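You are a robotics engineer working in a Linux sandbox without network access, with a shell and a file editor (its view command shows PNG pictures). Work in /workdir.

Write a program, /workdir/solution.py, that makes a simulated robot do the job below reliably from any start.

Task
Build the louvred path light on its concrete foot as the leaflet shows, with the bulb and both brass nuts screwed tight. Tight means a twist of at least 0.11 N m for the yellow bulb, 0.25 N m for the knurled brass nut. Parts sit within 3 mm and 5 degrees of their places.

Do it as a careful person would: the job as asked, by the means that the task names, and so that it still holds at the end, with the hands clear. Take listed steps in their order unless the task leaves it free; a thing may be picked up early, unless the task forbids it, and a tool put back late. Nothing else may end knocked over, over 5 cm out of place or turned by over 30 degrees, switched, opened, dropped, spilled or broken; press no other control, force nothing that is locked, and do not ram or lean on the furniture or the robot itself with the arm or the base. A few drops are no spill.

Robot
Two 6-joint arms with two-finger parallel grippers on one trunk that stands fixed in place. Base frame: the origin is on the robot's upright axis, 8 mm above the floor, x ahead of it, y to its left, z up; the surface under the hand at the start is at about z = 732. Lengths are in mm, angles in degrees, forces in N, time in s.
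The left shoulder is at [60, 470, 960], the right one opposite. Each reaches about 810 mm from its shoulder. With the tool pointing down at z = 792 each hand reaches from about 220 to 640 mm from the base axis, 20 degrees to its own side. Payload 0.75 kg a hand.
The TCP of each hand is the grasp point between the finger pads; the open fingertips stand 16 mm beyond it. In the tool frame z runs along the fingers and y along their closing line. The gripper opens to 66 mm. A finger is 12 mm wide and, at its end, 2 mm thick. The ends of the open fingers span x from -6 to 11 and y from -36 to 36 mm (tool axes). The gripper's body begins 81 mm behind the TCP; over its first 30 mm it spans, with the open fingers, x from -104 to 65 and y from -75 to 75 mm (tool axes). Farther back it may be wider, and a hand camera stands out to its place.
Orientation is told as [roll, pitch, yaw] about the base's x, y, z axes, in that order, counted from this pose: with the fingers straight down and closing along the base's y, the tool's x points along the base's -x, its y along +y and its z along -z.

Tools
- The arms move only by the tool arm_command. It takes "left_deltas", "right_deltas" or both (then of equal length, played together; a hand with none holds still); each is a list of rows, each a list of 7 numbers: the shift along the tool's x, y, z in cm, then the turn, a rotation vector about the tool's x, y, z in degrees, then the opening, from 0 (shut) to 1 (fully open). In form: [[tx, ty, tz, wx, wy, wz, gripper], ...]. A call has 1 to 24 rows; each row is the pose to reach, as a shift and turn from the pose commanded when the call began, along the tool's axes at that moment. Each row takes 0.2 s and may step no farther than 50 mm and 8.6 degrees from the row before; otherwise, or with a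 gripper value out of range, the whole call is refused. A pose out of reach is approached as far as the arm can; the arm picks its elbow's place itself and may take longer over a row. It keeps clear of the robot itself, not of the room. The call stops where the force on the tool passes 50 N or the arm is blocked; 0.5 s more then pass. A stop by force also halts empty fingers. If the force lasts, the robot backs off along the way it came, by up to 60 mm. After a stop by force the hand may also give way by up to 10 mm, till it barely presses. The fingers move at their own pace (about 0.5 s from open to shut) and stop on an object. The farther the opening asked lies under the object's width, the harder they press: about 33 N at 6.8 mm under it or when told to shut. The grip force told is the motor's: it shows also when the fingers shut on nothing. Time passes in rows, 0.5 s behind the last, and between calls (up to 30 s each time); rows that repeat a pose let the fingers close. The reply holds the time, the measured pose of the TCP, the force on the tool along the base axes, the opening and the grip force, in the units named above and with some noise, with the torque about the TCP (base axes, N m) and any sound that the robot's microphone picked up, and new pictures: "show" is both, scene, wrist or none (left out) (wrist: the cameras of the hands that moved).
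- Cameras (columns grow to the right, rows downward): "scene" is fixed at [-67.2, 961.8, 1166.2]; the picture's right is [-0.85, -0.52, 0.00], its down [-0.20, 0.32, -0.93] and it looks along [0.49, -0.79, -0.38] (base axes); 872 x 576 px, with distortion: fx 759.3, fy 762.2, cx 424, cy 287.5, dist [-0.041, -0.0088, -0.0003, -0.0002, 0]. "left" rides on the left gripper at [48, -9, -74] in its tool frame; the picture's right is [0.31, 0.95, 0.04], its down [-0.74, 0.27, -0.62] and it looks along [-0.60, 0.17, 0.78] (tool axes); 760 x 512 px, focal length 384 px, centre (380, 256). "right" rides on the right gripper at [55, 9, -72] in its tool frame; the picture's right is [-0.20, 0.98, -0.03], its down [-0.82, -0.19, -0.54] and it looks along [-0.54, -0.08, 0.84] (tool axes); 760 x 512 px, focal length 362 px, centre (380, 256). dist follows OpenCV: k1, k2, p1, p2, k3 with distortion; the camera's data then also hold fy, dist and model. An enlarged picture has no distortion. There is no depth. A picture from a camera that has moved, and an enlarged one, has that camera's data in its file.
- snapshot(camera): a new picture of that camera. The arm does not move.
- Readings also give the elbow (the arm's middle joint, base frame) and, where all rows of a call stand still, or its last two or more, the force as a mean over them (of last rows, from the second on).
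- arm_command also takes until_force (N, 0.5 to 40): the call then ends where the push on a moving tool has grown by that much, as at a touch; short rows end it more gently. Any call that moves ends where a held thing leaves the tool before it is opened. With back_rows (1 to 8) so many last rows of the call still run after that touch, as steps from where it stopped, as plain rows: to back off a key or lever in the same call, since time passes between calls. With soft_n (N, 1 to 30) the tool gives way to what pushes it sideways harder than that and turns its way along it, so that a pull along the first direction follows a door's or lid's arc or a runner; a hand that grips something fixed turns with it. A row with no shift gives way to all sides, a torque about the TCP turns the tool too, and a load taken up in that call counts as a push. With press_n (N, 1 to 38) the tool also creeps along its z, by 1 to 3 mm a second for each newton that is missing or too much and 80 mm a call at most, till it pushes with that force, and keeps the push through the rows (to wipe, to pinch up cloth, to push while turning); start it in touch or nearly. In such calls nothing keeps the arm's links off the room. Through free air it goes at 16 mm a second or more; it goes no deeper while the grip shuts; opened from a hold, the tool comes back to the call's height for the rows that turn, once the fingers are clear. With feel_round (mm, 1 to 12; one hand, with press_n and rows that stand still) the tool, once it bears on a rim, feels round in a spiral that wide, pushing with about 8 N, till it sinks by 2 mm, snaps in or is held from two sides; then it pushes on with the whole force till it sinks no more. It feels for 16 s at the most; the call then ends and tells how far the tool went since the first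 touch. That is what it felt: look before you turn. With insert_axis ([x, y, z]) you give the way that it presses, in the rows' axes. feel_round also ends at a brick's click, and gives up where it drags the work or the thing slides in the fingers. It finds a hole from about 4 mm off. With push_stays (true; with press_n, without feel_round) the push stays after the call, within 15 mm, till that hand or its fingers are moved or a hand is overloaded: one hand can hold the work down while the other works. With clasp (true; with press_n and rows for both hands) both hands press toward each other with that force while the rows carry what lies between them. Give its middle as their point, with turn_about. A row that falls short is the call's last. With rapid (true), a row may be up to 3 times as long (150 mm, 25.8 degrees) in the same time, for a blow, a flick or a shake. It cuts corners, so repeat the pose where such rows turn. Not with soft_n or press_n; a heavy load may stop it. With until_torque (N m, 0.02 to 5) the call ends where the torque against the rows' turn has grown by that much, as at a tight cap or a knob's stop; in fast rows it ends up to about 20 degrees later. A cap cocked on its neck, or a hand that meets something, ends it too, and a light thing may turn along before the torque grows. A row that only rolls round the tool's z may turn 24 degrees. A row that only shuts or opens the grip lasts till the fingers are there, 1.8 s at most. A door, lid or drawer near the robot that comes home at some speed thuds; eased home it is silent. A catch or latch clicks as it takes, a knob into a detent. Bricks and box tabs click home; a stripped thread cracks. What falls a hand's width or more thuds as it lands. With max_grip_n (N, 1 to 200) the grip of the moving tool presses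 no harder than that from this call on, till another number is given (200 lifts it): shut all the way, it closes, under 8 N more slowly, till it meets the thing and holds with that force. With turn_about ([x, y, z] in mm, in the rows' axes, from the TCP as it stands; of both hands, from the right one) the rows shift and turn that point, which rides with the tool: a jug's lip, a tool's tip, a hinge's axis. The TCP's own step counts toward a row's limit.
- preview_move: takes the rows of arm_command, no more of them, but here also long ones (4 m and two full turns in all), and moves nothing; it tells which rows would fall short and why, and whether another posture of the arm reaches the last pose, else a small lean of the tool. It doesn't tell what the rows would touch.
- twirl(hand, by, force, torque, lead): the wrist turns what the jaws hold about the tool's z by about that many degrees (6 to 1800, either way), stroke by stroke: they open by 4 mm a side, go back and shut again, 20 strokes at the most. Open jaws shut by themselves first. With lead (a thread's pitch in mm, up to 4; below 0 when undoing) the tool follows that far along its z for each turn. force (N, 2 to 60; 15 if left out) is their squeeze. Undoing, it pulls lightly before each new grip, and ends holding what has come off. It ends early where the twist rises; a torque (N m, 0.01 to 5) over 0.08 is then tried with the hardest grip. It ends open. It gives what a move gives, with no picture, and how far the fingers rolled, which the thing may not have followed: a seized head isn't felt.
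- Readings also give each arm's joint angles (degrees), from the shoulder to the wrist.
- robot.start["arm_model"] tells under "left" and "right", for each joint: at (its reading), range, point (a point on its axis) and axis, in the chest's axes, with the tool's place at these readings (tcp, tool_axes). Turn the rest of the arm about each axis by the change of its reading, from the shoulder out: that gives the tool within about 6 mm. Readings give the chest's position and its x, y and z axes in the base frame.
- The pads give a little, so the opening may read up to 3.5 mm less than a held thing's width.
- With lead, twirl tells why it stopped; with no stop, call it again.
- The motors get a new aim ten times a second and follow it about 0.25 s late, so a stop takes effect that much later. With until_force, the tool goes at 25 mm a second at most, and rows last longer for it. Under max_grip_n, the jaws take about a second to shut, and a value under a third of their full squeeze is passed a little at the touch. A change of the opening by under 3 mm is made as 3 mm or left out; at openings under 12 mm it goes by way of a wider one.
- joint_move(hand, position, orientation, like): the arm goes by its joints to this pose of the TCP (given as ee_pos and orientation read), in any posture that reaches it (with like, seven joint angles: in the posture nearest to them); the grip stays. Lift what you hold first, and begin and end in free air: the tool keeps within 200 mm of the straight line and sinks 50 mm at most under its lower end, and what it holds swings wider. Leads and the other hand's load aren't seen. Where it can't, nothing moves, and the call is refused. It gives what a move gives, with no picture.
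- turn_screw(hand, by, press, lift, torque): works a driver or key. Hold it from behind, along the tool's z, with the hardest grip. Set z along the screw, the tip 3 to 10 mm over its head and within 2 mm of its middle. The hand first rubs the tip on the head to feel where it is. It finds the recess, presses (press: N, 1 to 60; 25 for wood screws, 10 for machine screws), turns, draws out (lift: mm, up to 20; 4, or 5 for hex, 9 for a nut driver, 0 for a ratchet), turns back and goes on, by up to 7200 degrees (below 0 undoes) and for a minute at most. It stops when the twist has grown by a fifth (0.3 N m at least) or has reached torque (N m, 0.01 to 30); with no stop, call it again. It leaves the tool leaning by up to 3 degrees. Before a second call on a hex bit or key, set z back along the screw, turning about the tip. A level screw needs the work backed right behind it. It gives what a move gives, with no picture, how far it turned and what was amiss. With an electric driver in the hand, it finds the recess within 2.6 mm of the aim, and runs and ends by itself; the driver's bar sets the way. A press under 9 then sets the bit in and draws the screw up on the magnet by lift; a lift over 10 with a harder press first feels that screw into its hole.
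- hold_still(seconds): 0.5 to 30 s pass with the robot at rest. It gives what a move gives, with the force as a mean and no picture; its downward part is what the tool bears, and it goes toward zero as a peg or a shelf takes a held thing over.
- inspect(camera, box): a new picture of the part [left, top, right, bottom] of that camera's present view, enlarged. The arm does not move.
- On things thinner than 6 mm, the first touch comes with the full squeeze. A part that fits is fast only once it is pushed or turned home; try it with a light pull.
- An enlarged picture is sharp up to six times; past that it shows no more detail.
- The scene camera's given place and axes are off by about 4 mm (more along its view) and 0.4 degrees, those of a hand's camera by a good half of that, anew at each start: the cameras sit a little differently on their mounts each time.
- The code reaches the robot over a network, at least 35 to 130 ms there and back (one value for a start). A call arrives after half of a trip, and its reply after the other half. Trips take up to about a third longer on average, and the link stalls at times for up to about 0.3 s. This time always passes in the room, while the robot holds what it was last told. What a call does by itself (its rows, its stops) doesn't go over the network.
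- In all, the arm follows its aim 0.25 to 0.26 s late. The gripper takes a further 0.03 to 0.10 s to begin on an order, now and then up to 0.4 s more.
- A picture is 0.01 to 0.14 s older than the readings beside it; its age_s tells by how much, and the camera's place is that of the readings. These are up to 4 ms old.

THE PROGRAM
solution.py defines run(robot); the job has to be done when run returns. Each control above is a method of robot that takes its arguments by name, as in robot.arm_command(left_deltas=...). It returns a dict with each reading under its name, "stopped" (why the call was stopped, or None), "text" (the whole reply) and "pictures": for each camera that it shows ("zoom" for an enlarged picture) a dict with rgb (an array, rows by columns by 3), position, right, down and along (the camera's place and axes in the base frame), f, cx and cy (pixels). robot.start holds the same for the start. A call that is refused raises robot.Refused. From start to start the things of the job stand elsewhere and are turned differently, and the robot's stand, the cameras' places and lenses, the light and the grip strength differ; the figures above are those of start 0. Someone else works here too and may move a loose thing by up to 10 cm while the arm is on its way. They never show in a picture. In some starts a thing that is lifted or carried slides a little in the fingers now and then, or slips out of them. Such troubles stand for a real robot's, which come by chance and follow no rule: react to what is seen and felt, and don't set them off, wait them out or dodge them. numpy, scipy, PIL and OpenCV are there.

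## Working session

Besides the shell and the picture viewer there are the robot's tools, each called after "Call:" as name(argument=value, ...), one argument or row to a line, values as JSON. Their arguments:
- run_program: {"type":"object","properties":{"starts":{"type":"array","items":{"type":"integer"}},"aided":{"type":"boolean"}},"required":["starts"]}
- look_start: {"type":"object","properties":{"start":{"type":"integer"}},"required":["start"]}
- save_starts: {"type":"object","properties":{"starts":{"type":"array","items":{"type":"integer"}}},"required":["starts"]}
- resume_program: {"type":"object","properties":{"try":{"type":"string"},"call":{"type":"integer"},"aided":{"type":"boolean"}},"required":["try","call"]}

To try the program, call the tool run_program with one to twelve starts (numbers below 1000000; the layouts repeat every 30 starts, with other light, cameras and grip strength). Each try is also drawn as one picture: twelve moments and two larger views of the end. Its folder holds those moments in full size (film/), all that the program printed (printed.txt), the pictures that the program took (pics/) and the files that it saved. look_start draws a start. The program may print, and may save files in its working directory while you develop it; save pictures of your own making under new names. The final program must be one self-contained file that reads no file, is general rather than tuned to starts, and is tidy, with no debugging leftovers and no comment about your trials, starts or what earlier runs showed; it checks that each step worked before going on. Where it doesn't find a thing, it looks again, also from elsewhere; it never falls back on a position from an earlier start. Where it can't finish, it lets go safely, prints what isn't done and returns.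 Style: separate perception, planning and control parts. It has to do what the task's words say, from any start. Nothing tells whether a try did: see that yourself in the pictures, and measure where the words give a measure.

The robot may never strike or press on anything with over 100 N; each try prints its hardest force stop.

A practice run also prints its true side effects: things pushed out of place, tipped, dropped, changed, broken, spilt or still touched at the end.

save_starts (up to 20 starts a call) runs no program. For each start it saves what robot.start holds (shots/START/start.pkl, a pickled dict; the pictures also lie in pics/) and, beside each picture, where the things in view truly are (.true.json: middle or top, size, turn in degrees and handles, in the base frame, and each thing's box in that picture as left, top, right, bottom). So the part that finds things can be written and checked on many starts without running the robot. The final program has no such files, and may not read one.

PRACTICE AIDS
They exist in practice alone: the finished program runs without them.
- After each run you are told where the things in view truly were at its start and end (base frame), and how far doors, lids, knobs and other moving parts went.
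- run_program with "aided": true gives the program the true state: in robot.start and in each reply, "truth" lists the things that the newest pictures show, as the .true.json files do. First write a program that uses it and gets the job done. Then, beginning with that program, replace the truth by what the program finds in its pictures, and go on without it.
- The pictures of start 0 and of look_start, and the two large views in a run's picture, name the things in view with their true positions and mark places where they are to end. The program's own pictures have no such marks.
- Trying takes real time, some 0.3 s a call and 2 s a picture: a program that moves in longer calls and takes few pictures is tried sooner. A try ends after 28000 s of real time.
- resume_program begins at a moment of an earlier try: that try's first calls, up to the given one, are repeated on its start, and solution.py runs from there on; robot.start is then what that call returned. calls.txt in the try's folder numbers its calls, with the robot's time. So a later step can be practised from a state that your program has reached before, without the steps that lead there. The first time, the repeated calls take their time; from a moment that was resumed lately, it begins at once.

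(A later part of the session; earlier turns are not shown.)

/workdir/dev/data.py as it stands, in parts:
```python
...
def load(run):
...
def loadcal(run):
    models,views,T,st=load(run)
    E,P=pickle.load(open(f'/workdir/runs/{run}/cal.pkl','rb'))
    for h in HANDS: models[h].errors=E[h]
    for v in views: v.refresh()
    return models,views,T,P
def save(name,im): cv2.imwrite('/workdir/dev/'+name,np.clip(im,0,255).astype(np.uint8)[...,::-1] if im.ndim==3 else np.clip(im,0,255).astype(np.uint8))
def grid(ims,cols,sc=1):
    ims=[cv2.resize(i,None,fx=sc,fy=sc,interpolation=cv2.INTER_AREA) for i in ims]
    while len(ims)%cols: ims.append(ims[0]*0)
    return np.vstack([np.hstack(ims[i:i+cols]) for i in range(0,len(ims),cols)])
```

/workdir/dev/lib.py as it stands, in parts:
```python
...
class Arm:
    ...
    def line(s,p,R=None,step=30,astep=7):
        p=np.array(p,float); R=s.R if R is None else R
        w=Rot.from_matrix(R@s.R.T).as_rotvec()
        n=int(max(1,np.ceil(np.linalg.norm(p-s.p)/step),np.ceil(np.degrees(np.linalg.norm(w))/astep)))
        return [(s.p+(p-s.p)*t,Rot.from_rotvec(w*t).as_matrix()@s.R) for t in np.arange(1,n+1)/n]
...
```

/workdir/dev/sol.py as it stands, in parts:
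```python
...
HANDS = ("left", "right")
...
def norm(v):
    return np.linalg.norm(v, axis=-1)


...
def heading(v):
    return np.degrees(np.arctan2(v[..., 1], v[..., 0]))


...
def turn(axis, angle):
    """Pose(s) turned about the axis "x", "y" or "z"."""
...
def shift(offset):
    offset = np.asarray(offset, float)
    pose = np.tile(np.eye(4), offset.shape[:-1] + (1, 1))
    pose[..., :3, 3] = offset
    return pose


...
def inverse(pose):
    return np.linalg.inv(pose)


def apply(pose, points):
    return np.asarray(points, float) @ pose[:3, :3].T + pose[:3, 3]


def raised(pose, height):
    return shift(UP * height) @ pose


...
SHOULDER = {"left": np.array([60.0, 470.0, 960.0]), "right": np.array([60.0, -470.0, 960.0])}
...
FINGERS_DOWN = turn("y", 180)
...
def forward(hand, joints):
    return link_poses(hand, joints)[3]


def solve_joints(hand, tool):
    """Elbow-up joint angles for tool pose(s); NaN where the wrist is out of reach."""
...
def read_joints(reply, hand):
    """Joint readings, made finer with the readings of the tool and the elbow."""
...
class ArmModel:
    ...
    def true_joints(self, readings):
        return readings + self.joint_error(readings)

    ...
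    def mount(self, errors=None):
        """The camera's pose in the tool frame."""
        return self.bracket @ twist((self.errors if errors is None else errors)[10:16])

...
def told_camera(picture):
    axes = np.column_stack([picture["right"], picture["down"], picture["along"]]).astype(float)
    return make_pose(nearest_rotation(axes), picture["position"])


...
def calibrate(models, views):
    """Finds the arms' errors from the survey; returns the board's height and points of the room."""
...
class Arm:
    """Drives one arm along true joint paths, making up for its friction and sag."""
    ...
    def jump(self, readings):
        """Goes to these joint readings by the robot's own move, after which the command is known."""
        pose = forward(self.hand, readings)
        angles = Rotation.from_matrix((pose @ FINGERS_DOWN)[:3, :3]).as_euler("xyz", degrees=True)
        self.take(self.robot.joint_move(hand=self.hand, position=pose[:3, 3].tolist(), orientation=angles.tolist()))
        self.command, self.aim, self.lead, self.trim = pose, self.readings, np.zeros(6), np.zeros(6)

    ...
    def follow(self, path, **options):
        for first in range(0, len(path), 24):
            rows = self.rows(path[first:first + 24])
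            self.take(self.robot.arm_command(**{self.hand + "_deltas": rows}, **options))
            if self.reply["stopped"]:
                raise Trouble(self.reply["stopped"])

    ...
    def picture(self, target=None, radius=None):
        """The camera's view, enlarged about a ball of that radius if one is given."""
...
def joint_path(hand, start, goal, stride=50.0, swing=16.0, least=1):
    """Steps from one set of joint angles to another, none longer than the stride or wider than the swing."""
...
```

View /workdir/dev/m.png

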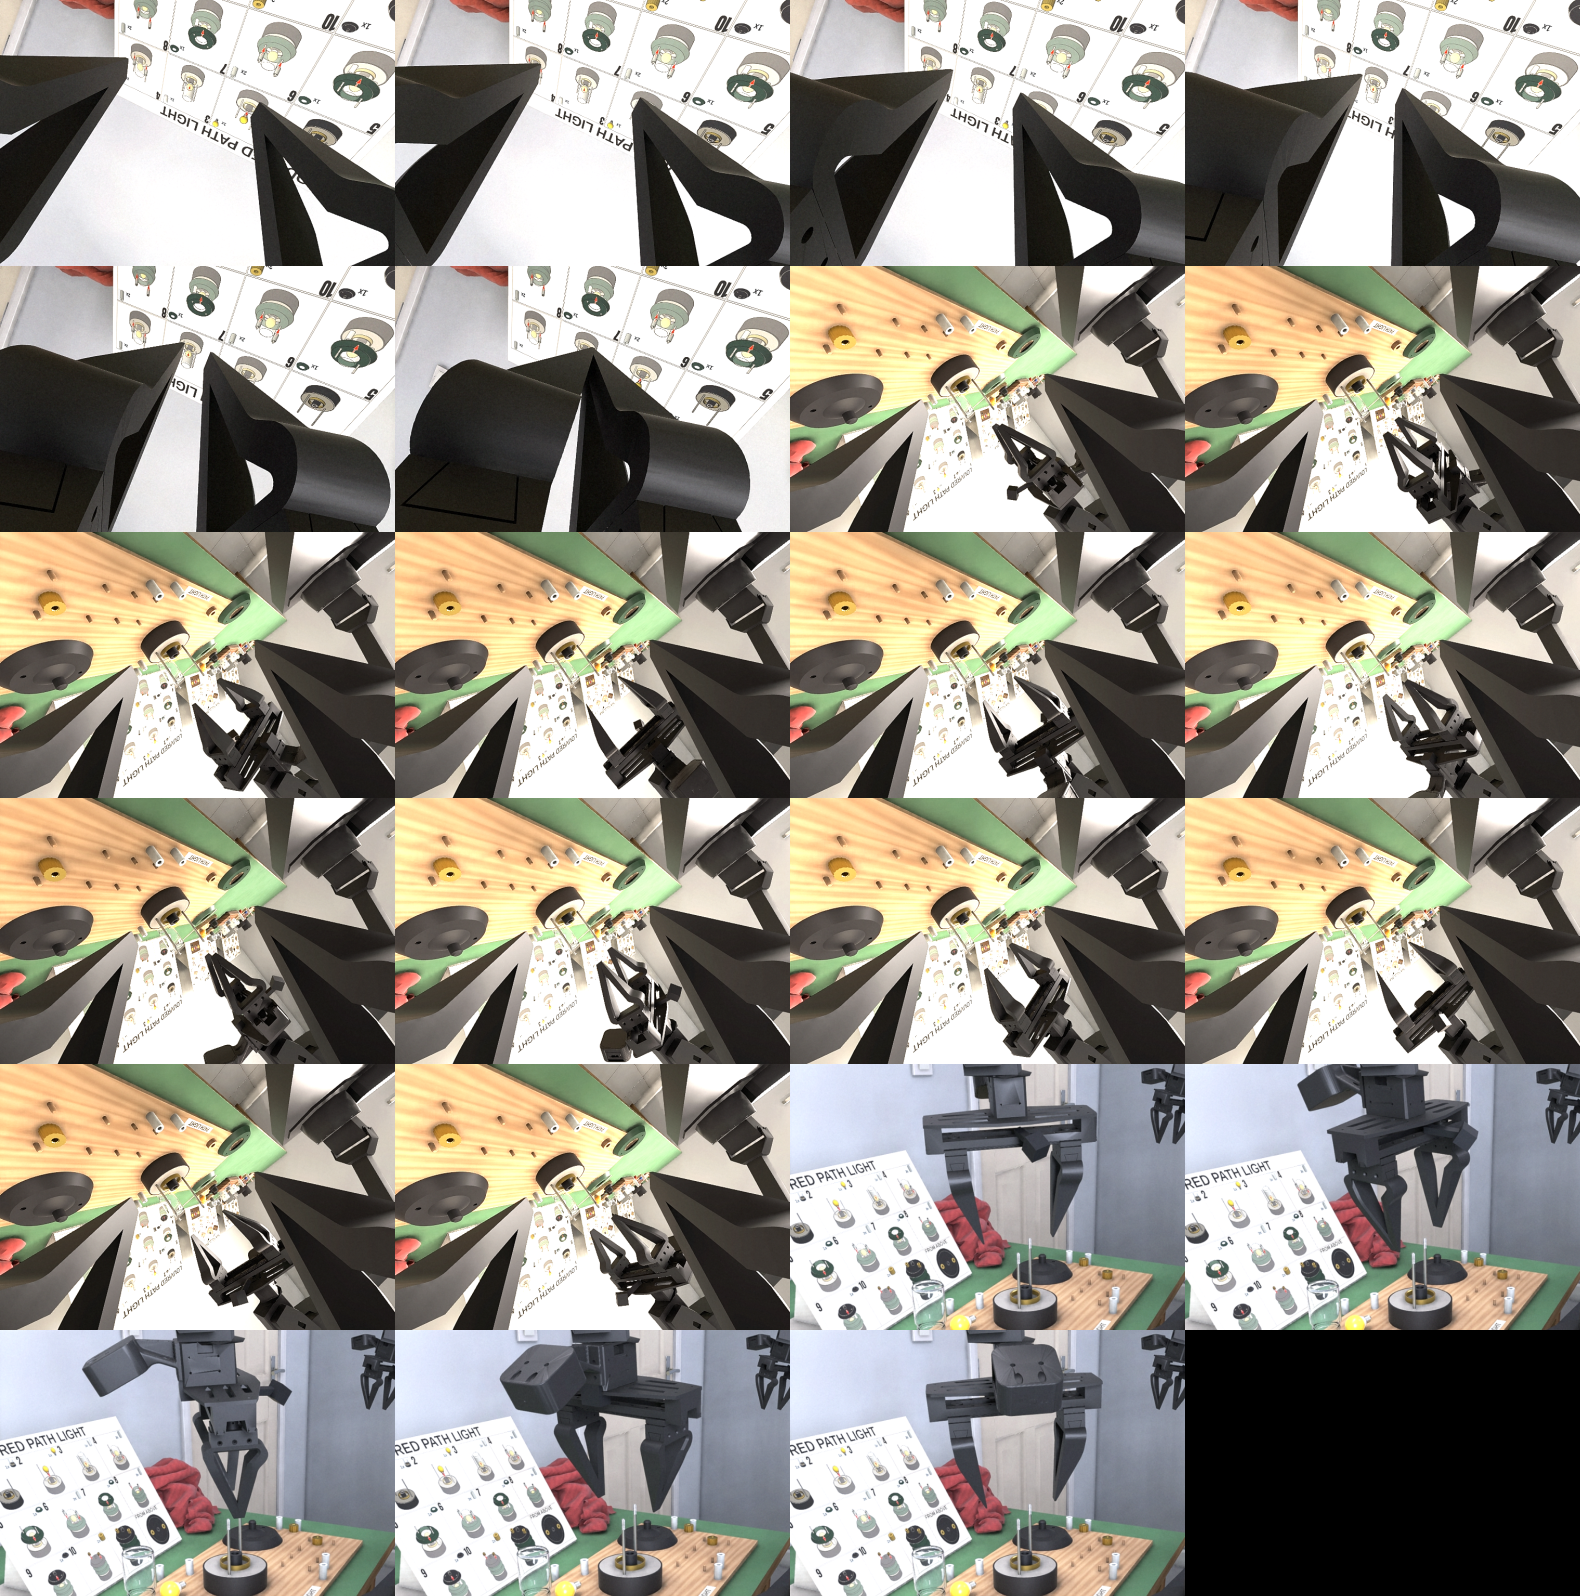

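```bash
cd /workdir/dev && cat > t.py <<'EOF'
from data import *
sol.FINGER_PIECES=[]
models,views,T,st=load('008_start0')
for h in HANDS:
    V=[v for v in views if v.model.hand==h]
    mx=np.percentile([cv2.cvtColor(v.rgb,cv2.COLOR_RGB2GRAY) for v in V],80,axis=0)
    m=cv2.erode((mx>95).astype(np.uint8),np.ones((9,9)))>0
    for v in V: v.clear=m
t=time.time(); z,P=calibrate(models,views); print(time.time()-t,z)
for h in HANDS: print(models[h].errors, models[h].bracket[:3,3])
pickle.dump(({h:models[h].errors for h in HANDS},(z,P)),open('../runs/008_start0/cal.pkl','wb'))
E=pickle.load(open('../runs/008_start0/extra.pkl','rb'))
ims=[]
for e in E:
    if e['tag'] in (('scene',0),('scene',90),('scene',180)):
        tool=forward('left',models['left'].true_joints(read_joints(e['r'],'left')))
        p=e['pic']; C=told_camera(p); s=4
        a,b=np.meshgrid(np.arange(-120,90,1/s),np.arange(-190,30,1/s))
        pts=np.dstack([a,a*0-35,b]) if e['tag'][1]==90 else np.dstack([a*0,a+15,b])
        if e['tag'][1]==90: pts[...,1]=np.sign(apply(inverse(tool),C[:3,3])[1])*np.interp(b,[-100,-80,16],[20,50,34])
        l=apply(inverse(C)@tool,pts); uv=(np.array([p['cx'],p['cy']])-.5+p['f']*l[...,:2]/l[...,2:]).astype(np.float32)
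        im=np.clip(cv2.remap(p['rgb'],uv[...,0],uv[...,1],cv2.INTER_CUBIC)*2.0,0,255).astype(np.uint8)
        o=0 if e['tag'][1]==90 else 15
        for x in range(-120,110,20): cv2.line(im,((x-o+120)*s,0),((x-o+120)*s,999),(255,0,0),1); cv2.putText(im,str(x),((x-o+120)*s,12),0,0.45,(255,0,0))
        for y in range(-180,30,20): cv2.line(im,(0,(y+190)*s),(999,(y+190)*s),(255,0,0),1); cv2.putText(im,str(y),(0,(y+190)*s),0,0.45,(255,0,0))
        ims.append(im); print(apply(inverse(tool),C[:3,3]))
save('m.png',np.hstack(ims[:2]))
EOF
python3 t.py
```

```text
19.624802827835083 743.8180627918819
[-0.14  0.27 -0.4  -0.1  -2.4   0.15 -0.02  0.03 -0.05 -0.13  0.15  0.66 -0.46  0.06 -0.12 -0.1  -0.  ] [ 47.58  -9.73 -73.36]
[ 1.08  0.37 -0.42 -2.63 -3.01  6.42 -0.02 -0.01  0.21 -0.11  0.91 -2.75  0.95  0.14 -0.04 -0.02 -0.  ] [ 53.59   9.   -72.23]
[ 499.59   53.35 -196.33]
[ -49.11  497.76 -196.  ]
[-497.86  -51.72 -196.34]
```

View /workdir/dev/m.png

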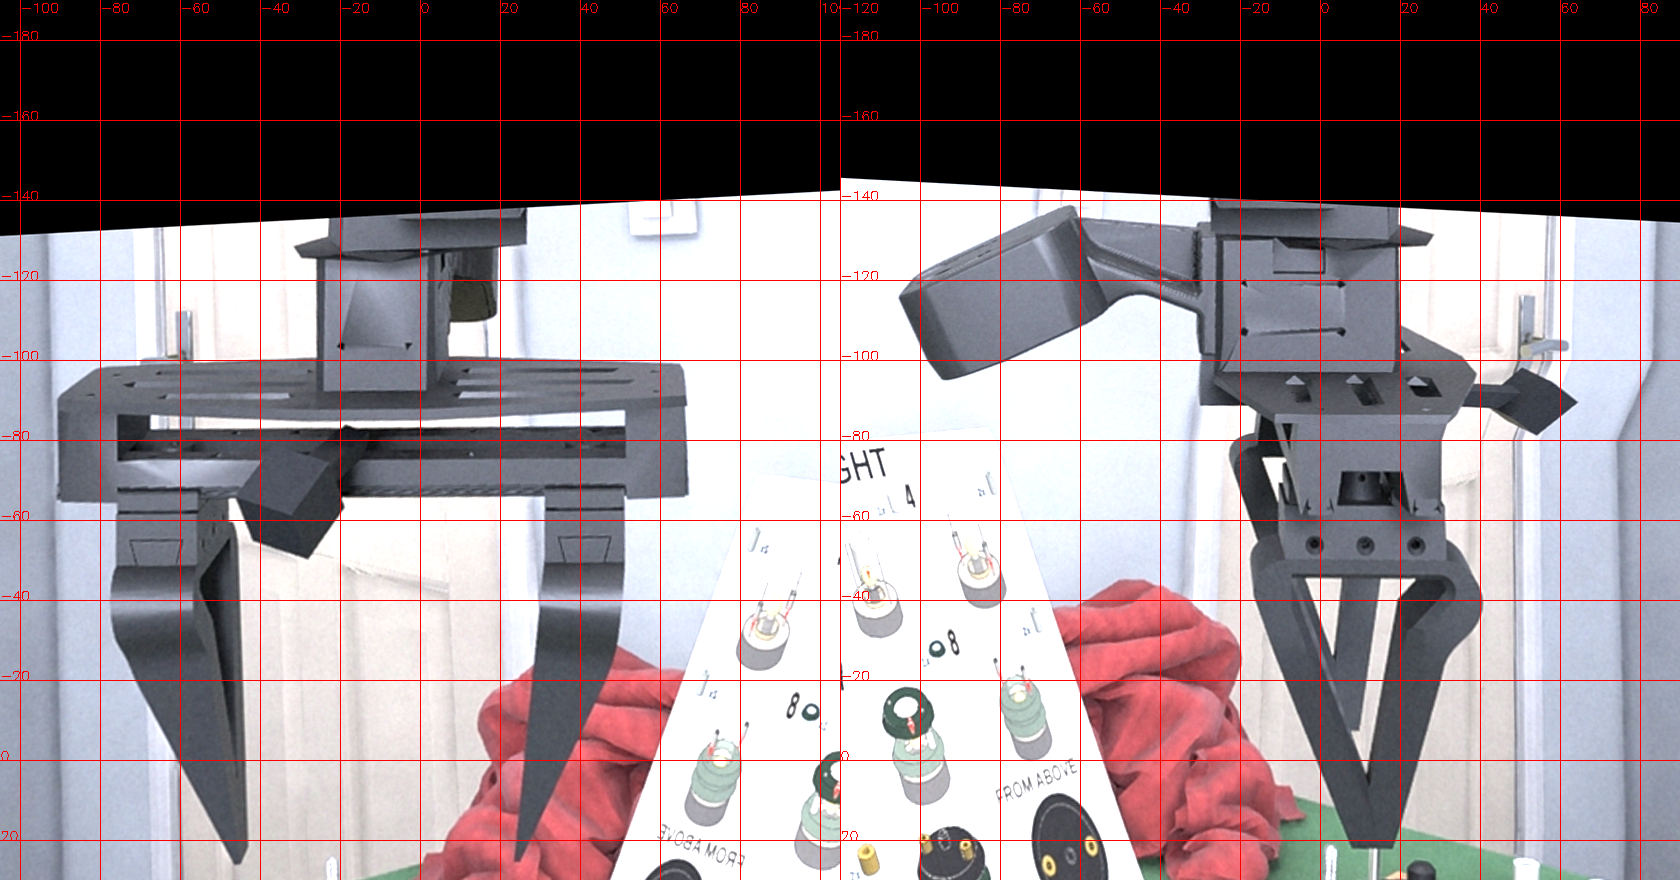

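```bash
cd /workdir/dev && cat > t.py <<'EOF'
from data import *
sol.FINGER_PIECES=[]
E=pickle.load(open('../runs/008_start0/extra.pkl','rb'))
ims=[]
for e in E[:6]:
    print(e['tag'],e['r']['left_width'])
for e in (E[0],E[2],E[4],E[5]):
    im=(255*(e['pic']['rgb']/255.)**0.55).astype(np.uint8).copy()
    for x in range(0,760,50): cv2.line(im,(x,0),(x,999),(255,0,0),1) if x%100==0 else 0; cv2.putText(im,str(x),(x,12),0,0.4,(255,0,0))
    for y in range(0,512,50): cv2.line(im,(0,y),(999,y),(255,0,0),1) if y%100==0 else 0; cv2.putText(im,str(y),(0,y),0,0.4,(255,0,0))
    ims.append(im)
save('m.png',grid(ims,2))
EOF
python3 t.py
```

```text
('own', 66) 66.0
('own', 50) 50.0
('own', 34) 34.0
('own', 20) 20.0
('own', 13) 13.0
('own', 0) 0.0
```

View /workdir/dev/m.png

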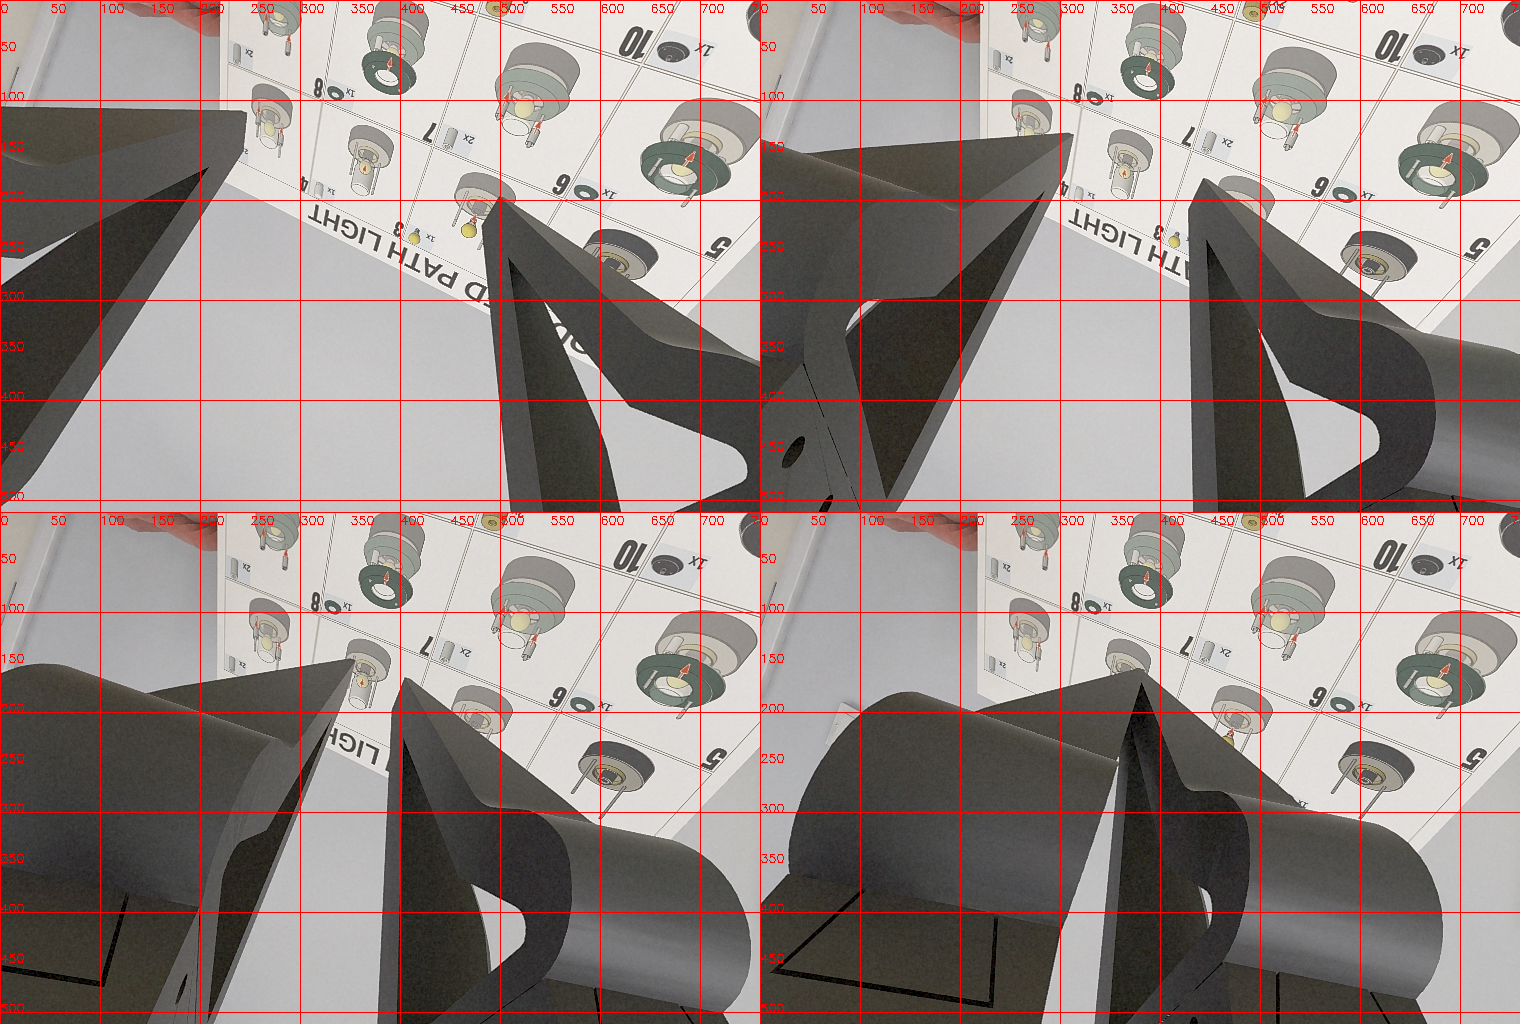

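```bash
cd /workdir/dev && cat > t.py <<'EOF'
from data import *
sol.FINGER_PIECES=[]
models,views,T,P=loadcal('008_start0')
E=pickle.load(open('../runs/008_start0/extra.pkl','rb'))
M=models['left'].mount(); f=E[0]['pic']['f']
F={'A':[(66,-1,246,112),(66,1,499,196),(34,-1,313,133),(34,1,443,178),(13,-1,354,146),(13,1,404,165)],
'B':[(66,-1,245,147),(66,1,483,226),(34,-1,308,168),(34,1,429,209),(13,1,392,197)],
'C':[(66,-1,208,167),(66,1,508,257),(34,-1,283,190),(34,1,447,238)],
'D':[(66,1,650,341),(34,-1,200,211),(34,1,558,313),(13,-1,293,235),(13,1,486,291)],
'E':[(66,1,629,406),(34,1,530,381),(34,-1,175,296),(13,1,457,364),(13,-1,268,317)]}
def pr(p):
    l=apply(inverse(M),p); return np.array([379.5,255.5])+f*l[...,:2]/l[...,2:]
for k,o in F.items():
    r=least_squares(lambda p:np.concatenate([pr(np.array([p[0],s*(p[1]+w/2)+p[3],p[2]]))-(u,v) for w,s,u,v in o]),[0,0,0,0]); print(k,r.x,np.abs(r.fun).max())
def piece(rows): return np.array([(x,y,z) for z,x0,x1,y0,y1 in rows for x in (x0,x1) for y in (y0,y1)],float)
PC=[piece([(16,-3.5,8.5,0,1),(-36,-22,23.5,3.6,21)]),piece([(-36,-22,23.5,3.6,21),(-42,-24,28.6,4,23),(-46,-25,30.5,4.3,24),(-50,-26,31,4.6,24.5),(-55,-26,29,5,24.5),(-60,-22,23,5,24.5)]),piece([(-58,-20,23,5,24.5),(-81,-20,23,5,24.5)])]
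ims=[]
for e in (E[0],E[2],E[4],E[5]):
    im=(255*(e['pic']['rgb']/255.)**0.55).astype(np.uint8).copy(); w=e['tag'][1]
    for s in (-1,1):
        for pc in PC:
            cv2.polylines(im,[cv2.convexHull(pr((pc+[0,w/2,0])*[1,s,1]).round().astype(np.int32))],True,(255,0,0))
    ims.append(im)
save('m.png',grid(ims,2))
EOF
python3 t.py
```

```text
A [ 8.24  0.17 16.26 -0.2 ] 1.6043516050330027
B [-0.61 -0.36 14.88  0.18] 2.6744573587149034
C [ 1.32  2.35 -0.66  0.01] 0.5667242280417497
D [ 17.85   6.61 -36.82   0.53] 3.0010216973042816
E [ 10.49   5.8  -43.59  -0.27] 0.8744691902326736
```

View /workdir/dev/m.png

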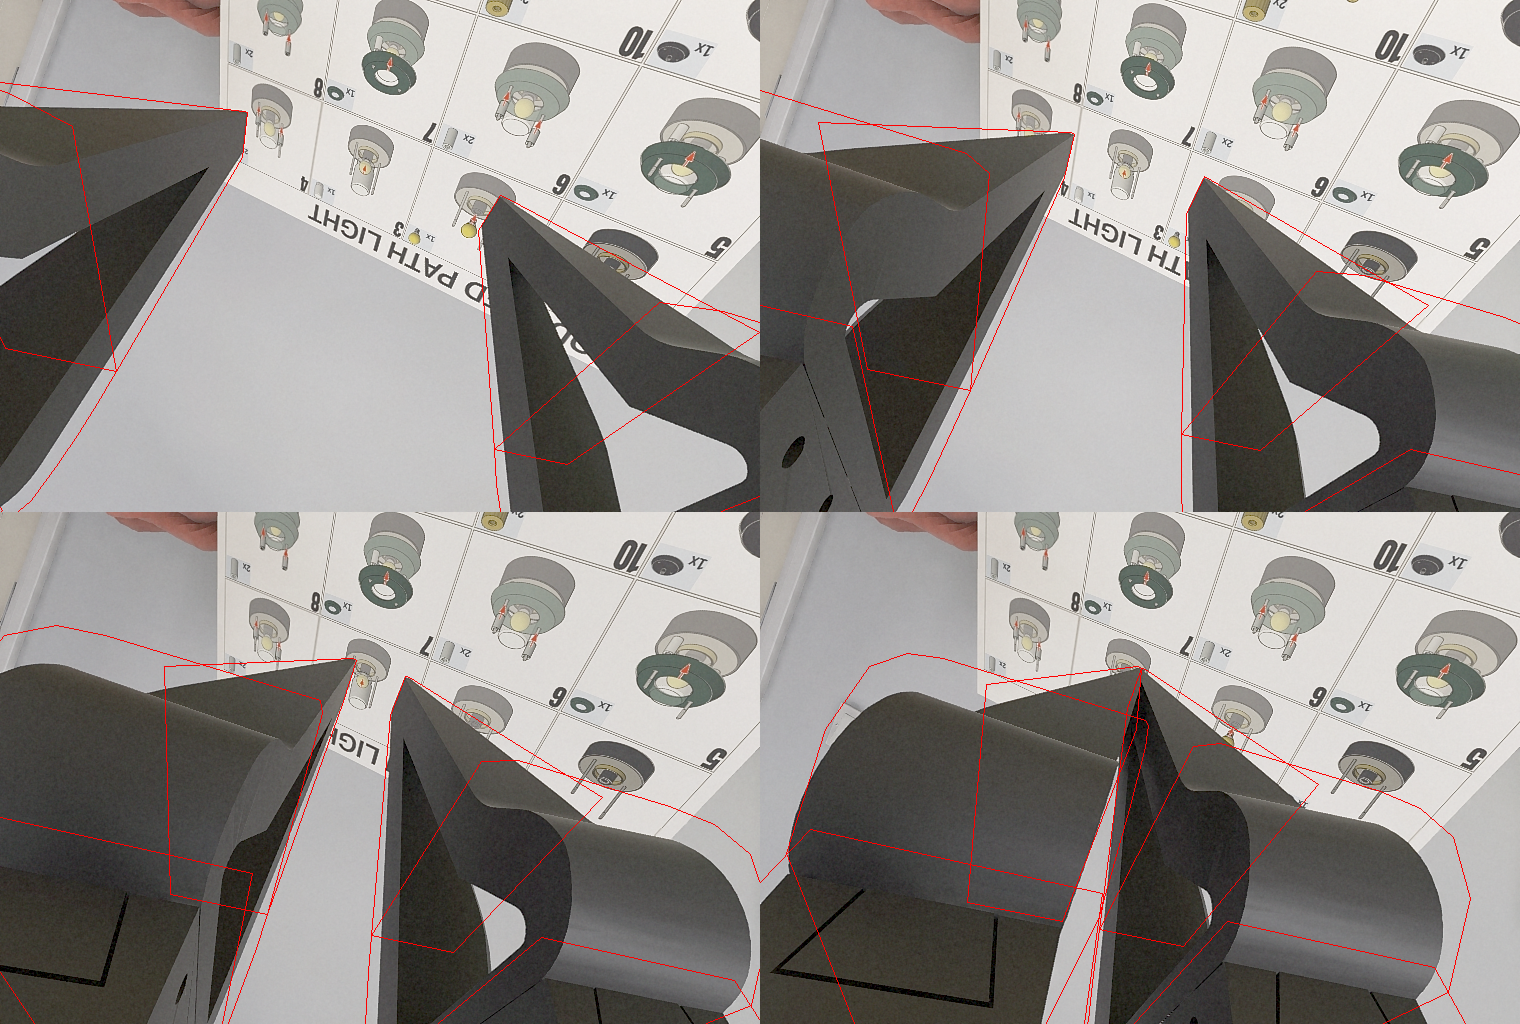

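```bash
cd /workdir && cat > dev/exp.py <<'EOF'
import sys; sys.path.insert(0,'/workdir/dev')
import sol, pickle, time
from sol import *
np.set_printoptions(precision=2,suppress=True,linewidth=170)
if not hasattr(sol,'FINGER_PIECES'): sol.FINGER_PIECES=[]
def lean(h,p,tilt,roll=0,side=0):
    return shift(p)@turn('z',heading(np.array(p)-SHOULDER[h])+side)@turn('y',-tilt)@turn('z',roll)@FINGERS_DOWN
def arms(robot,run):
    A={h:Arm(robot,h) for h in HANDS}
    E,P=pickle.load(open(f'/workdir/runs/{run}/cal.pkl','rb'))
    for h in A: A[h].model.errors=E[h]; A[h].jump(A[h].readings)
    return A
def go(a,q):
    a.follow(joint_path(a.hand,a.model.true_joints(a.aim),q)+[q],rapid=True)
def note(L,a,tag,pic): L.append(dict(h=a.hand,tag=tag,r={k:v for k,v in a.reply.items() if k not in('pictures','text')},pic=pic))
EOF
cat > solution.py <<'EOF'
import sys; sys.path.insert(0,'/workdir/dev')
from exp import *
G=np.array([[2,36,16],[2,-36,16],[30,78,-80],[30,-78,-80],[-30,78,-80],[-30,-78,-80],[66,0,-70],[-110,22,-105],[-110,-22,-105],[30,58,-45],[30,-58,-45],[-26,58,-45],[-26,-58,-45],[0,0,-200]],float)
rng=np.random.default_rng(0)
def lookq(a,target,az,el,dist):
    d=np.array([np.cos(np.radians(az))*np.cos(np.radians(el)),np.sin(np.radians(az))*np.cos(np.radians(el)),np.sin(np.radians(el))])
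    for dd in np.arange(dist,400,15):
        N=3000
        P=turn('z',rng.uniform(-180,180,N))@turn('y',rng.uniform(0,60,N))@turn('z',rng.uniform(-180,180,N))@FINGERS_DOWN
        C=P@a.model.mount(); P[:,:3,3]=target+d*dd-C[:,:3,3]
        l=-d@C[:,:3,:3]; uv=l[:,:2]/l[:,2:]
        q=solve_joints(a.hand,P); W=np.einsum('nij,mj->nmi',P[:,:3,:3],G)+P[:,None,:3,3]
        floor=np.where(norm(W[...,:2]-[466,209])<130,900,np.where(norm(W[...,:2]-[572,343])<100,850,805))
        ok=(l[:,2]>0)&(abs(uv[:,0])<.35)&(uv[:,1]<-.42)&(uv[:,1]>-.5)&(abs(q[:,3])<75)&(q[:,4]>20)&(q[:,4]<120)&(abs(q[:,5])<160)&(q[:,2]>35)&(q[:,2]<150)&(q[:,1]>-30)&(W[...,2]>floor).all(1)&(W[...,0]<610+(W[...,2]-740)*.5).all(1)&(W[...,0]>200).all(1)
        if dist<150: pass
        if ok.any():
            q=q[ok]; return q[np.argmin(norm(q-a.joints))]
def run(robot):
    A=arms(robot,'008_start0'); L=A['left']; R=A['right']; out=[]
    go(R,np.array([0,-10,100,0,80,0.]))
    jobs=[(L,'foot',[466,209,812],85,230),(L,'jar',[572,343,787],58,170),(L,'bulb',[522,313,761],34,120),(L,'ring',[298,431,752],72,200),(L,'tube',[360,54,758],22,110),(L,'peg',[420,40,750],70,170),(R,'nut',[433,-56,751],20,110),(R,'hood',[566,0,766],75,200)]
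    last=L
    for a,name,c,r,dist in jobs:
        if a is not last: go(L,np.array([0,-10,100,0,80,0.])); last=a
        for az,el in ((0,85),(0,55),(60,50),(100,30),(150,55),(200,35),(260,25),(270,55)):
            q=lookq(a,np.array(c,float),az,el,dist)
            if q is None: print(name,az,el,'none'); continue
            def up(q):
                P=forward(a.hand,q); u=solve_joints(a.hand,raised(P,max(0,950-P[2,3])))
                return u if np.isfinite(u).all() else q-[0,8,0,0,0,0]
            p=[a.model.true_joints(a.aim)]; 
            for g in (up(p[0]),up(q),q): p+=joint_path(a.hand,p[-1],g)
            a.follow(p[1:]+[q],rapid=True)
            v=a.picture(np.array(c,float),r); out.append((name,az,el,v))
        go(a,up(a.joints))
    pickle.dump(out,open('views.pkl','wb'))
EOF
```

```text
(no output)
```

Call:
run_program(
  starts=[0],
  aided=true,
)

```text
start 0: the program ran to its end; ended at 159 s after 100 calls; force stops 0; side effects: none; picture: runs/009_start0/film.png
truly, at the start (base frame, mm): concrete lamp foot middle [466.0, 209.0, 812.0], turned -68.0 degrees; tinted lamp jar middle [572.0, 343.0, 787.0], turned 89.0 degrees; white spacer tube middle [524.0, -131.0, 747.0], turned -49.0 degrees; white spacer tube middle [566.0, 219.0, 758.0], turned -27.0 degrees; green louvre ring middle [298.0, 431.0, 752.0], turned -2.0 degrees; white spacer tube middle [341.0, 102.0, 758.0], turned -134.0 degrees; white spacer tube middle [360.0, 54.0, 758.0], turned 115.0 degrees; green louvre ring middle [500.0, 567.0, 749.0], turned -6.0 degrees; white spacer tube middle [613.0, 250.0, 747.0], turned 73.0 degrees; white spacer tube middle [555.0, -96.0, 758.0], turned 148.0 degrees; black lamp hood middle [566.0, 0.0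, 766.0], turned -92.0 degrees; yellow bulb middle [522.0, 313.0, 761.0], turned -98.0 degrees; knurled brass nut middle [518.0, -101.0, 751.0], turned -166.0 degrees; knurled brass nut middle [433.0, -56.0, 751.0], turned 138.0 degrees; path light board middle [455.0, 213.0, 744.0], turned -82.0 degrees
truly, at the end (base frame, mm): concrete lamp foot middle [466.0, 209.0, 812.0], turned -68.0 degrees; tinted lamp jar middle [572.0, 343.0, 787.0], turned 89.0 degrees; white spacer tube middle [524.0, -131.0, 747.0], turned -49.0 degrees; white spacer tube middle [566.0, 219.0, 758.0], turned -27.0 degrees; green louvre ring middle [298.0, 431.0, 752.0], turned -2.0 degrees; white spacer tube middle [341.0, 102.0, 758.0], turned -134.0 degrees; white spacer tube middle [360.0, 54.0, 758.0], turned 115.0 degrees; green louvre ring middle [500.0, 567.0, 749.0], turned -6.0 degrees; white spacer tube middle [613.0, 250.0, 747.0], turned 73.0 degrees; white spacer tube middle [555.0, -96.0, 758.0], turned 148.0 degrees; black lamp hood middle [566.0, 0.0, 766.0], turned -92.0 degrees; yellow bulb middle [522.0, 313.0, 761.0], turned -98.0 degrees; knurled brass nut middle [518.0, -101.0, 751.0], turned -166.0 degrees; knurled brass nut middle [433.0, -56.0, 751.0], turned 138.0 degrees; path light board middle [455.0, 213.0, 744.0], turned -82.0 degrees; red work t-shirt middle [849.0, -50.0, 776.0], its own corners (two of the hem, then the upper outer ends) [[828.0, 42.0, 736.0], [869.0, -58.0, 734.0], [710.0, 11.0, 744.0], [898.0, 26.0, 734.0]], the middle of its top edge [833.0, -164.0, 737.0], 12% lying open
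foot 0 55 none
foot 260 25 none
jar 0 55 none
jar 260 25 none
bulb 0 55 none
bulb 260 25 none
ring 150 55 none
ring 200 35 none
tube 200 35 none
tube 260 25 none
peg 0 55 none
peg 260 25 none
peg 270 55 none
nut 0 55 none
nut 60 50 none
nut 100 30 none
hood 0 85 none
hood 0 55 none
hood 60 50 none
hood 100 30 none
```

```bash
cd /workdir/dev && cat > t.py <<'EOF'
from data import *
V=pickle.load(open('../runs/009_start0/views.pkl','rb'))
print([(i,v[0],v[1],v[2]) for i,v in enumerate(V)])
save('m.png',grid([(255*(v[3].rgb[:,100:660]/255.)**0.75).astype(np.uint8) for v in V],7,0.42))
EOF
python3 t.py
```

```text
[(0, 'foot', 0, 85), (1, 'foot', 60, 50), (2, 'foot', 100, 30), (3, 'foot', 150, 55), (4, 'foot', 200, 35), (5, 'foot', 270, 55), (6, 'jar', 0, 85), (7, 'jar', 60, 50), (8, 'jar', 100, 30), (9, 'jar', 150, 55), (10, 'jar', 200, 35), (11, 'jar', 270, 55), (12, 'bulb', 0, 85), (13, 'bulb', 60, 50), (14, 'bulb', 100, 30), (15, 'bulb', 150, 55), (16, 'bulb', 200, 35), (17, 'bulb', 270, 55), (18, 'ring', 0, 85), (19, 'ring', 0, 55), (20, 'ring', 60, 50), (21, 'ring', 100, 30), (22, 'ring', 260, 25), (23, 'ring', 270, 55), (24, 'tube', 0, 85), (25, 'tube', 0, 55), (26, 'tube', 60, 50), (27, 'tube', 100, 30), (28, 'tube', 150, 55), (29, 'tube', 270, 55), (30, 'peg', 0, 85), (31, 'peg', 60, 50), (32, 'peg', 100, 30), (33, 'peg', 150, 55), (34, 'peg', 200, 35), (35, 'nut', 0, 85), (36, 'nut', 150, 55), (37, 'nut', 200, 35), (38, 'nut', 260, 25), (39, 'nut', 270, 55), (40, 'hood', 150, 55), (41, 'hood', 200, 35), (42, 'hood', 260, 25), (43, 'hood', 270, 55)]
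```

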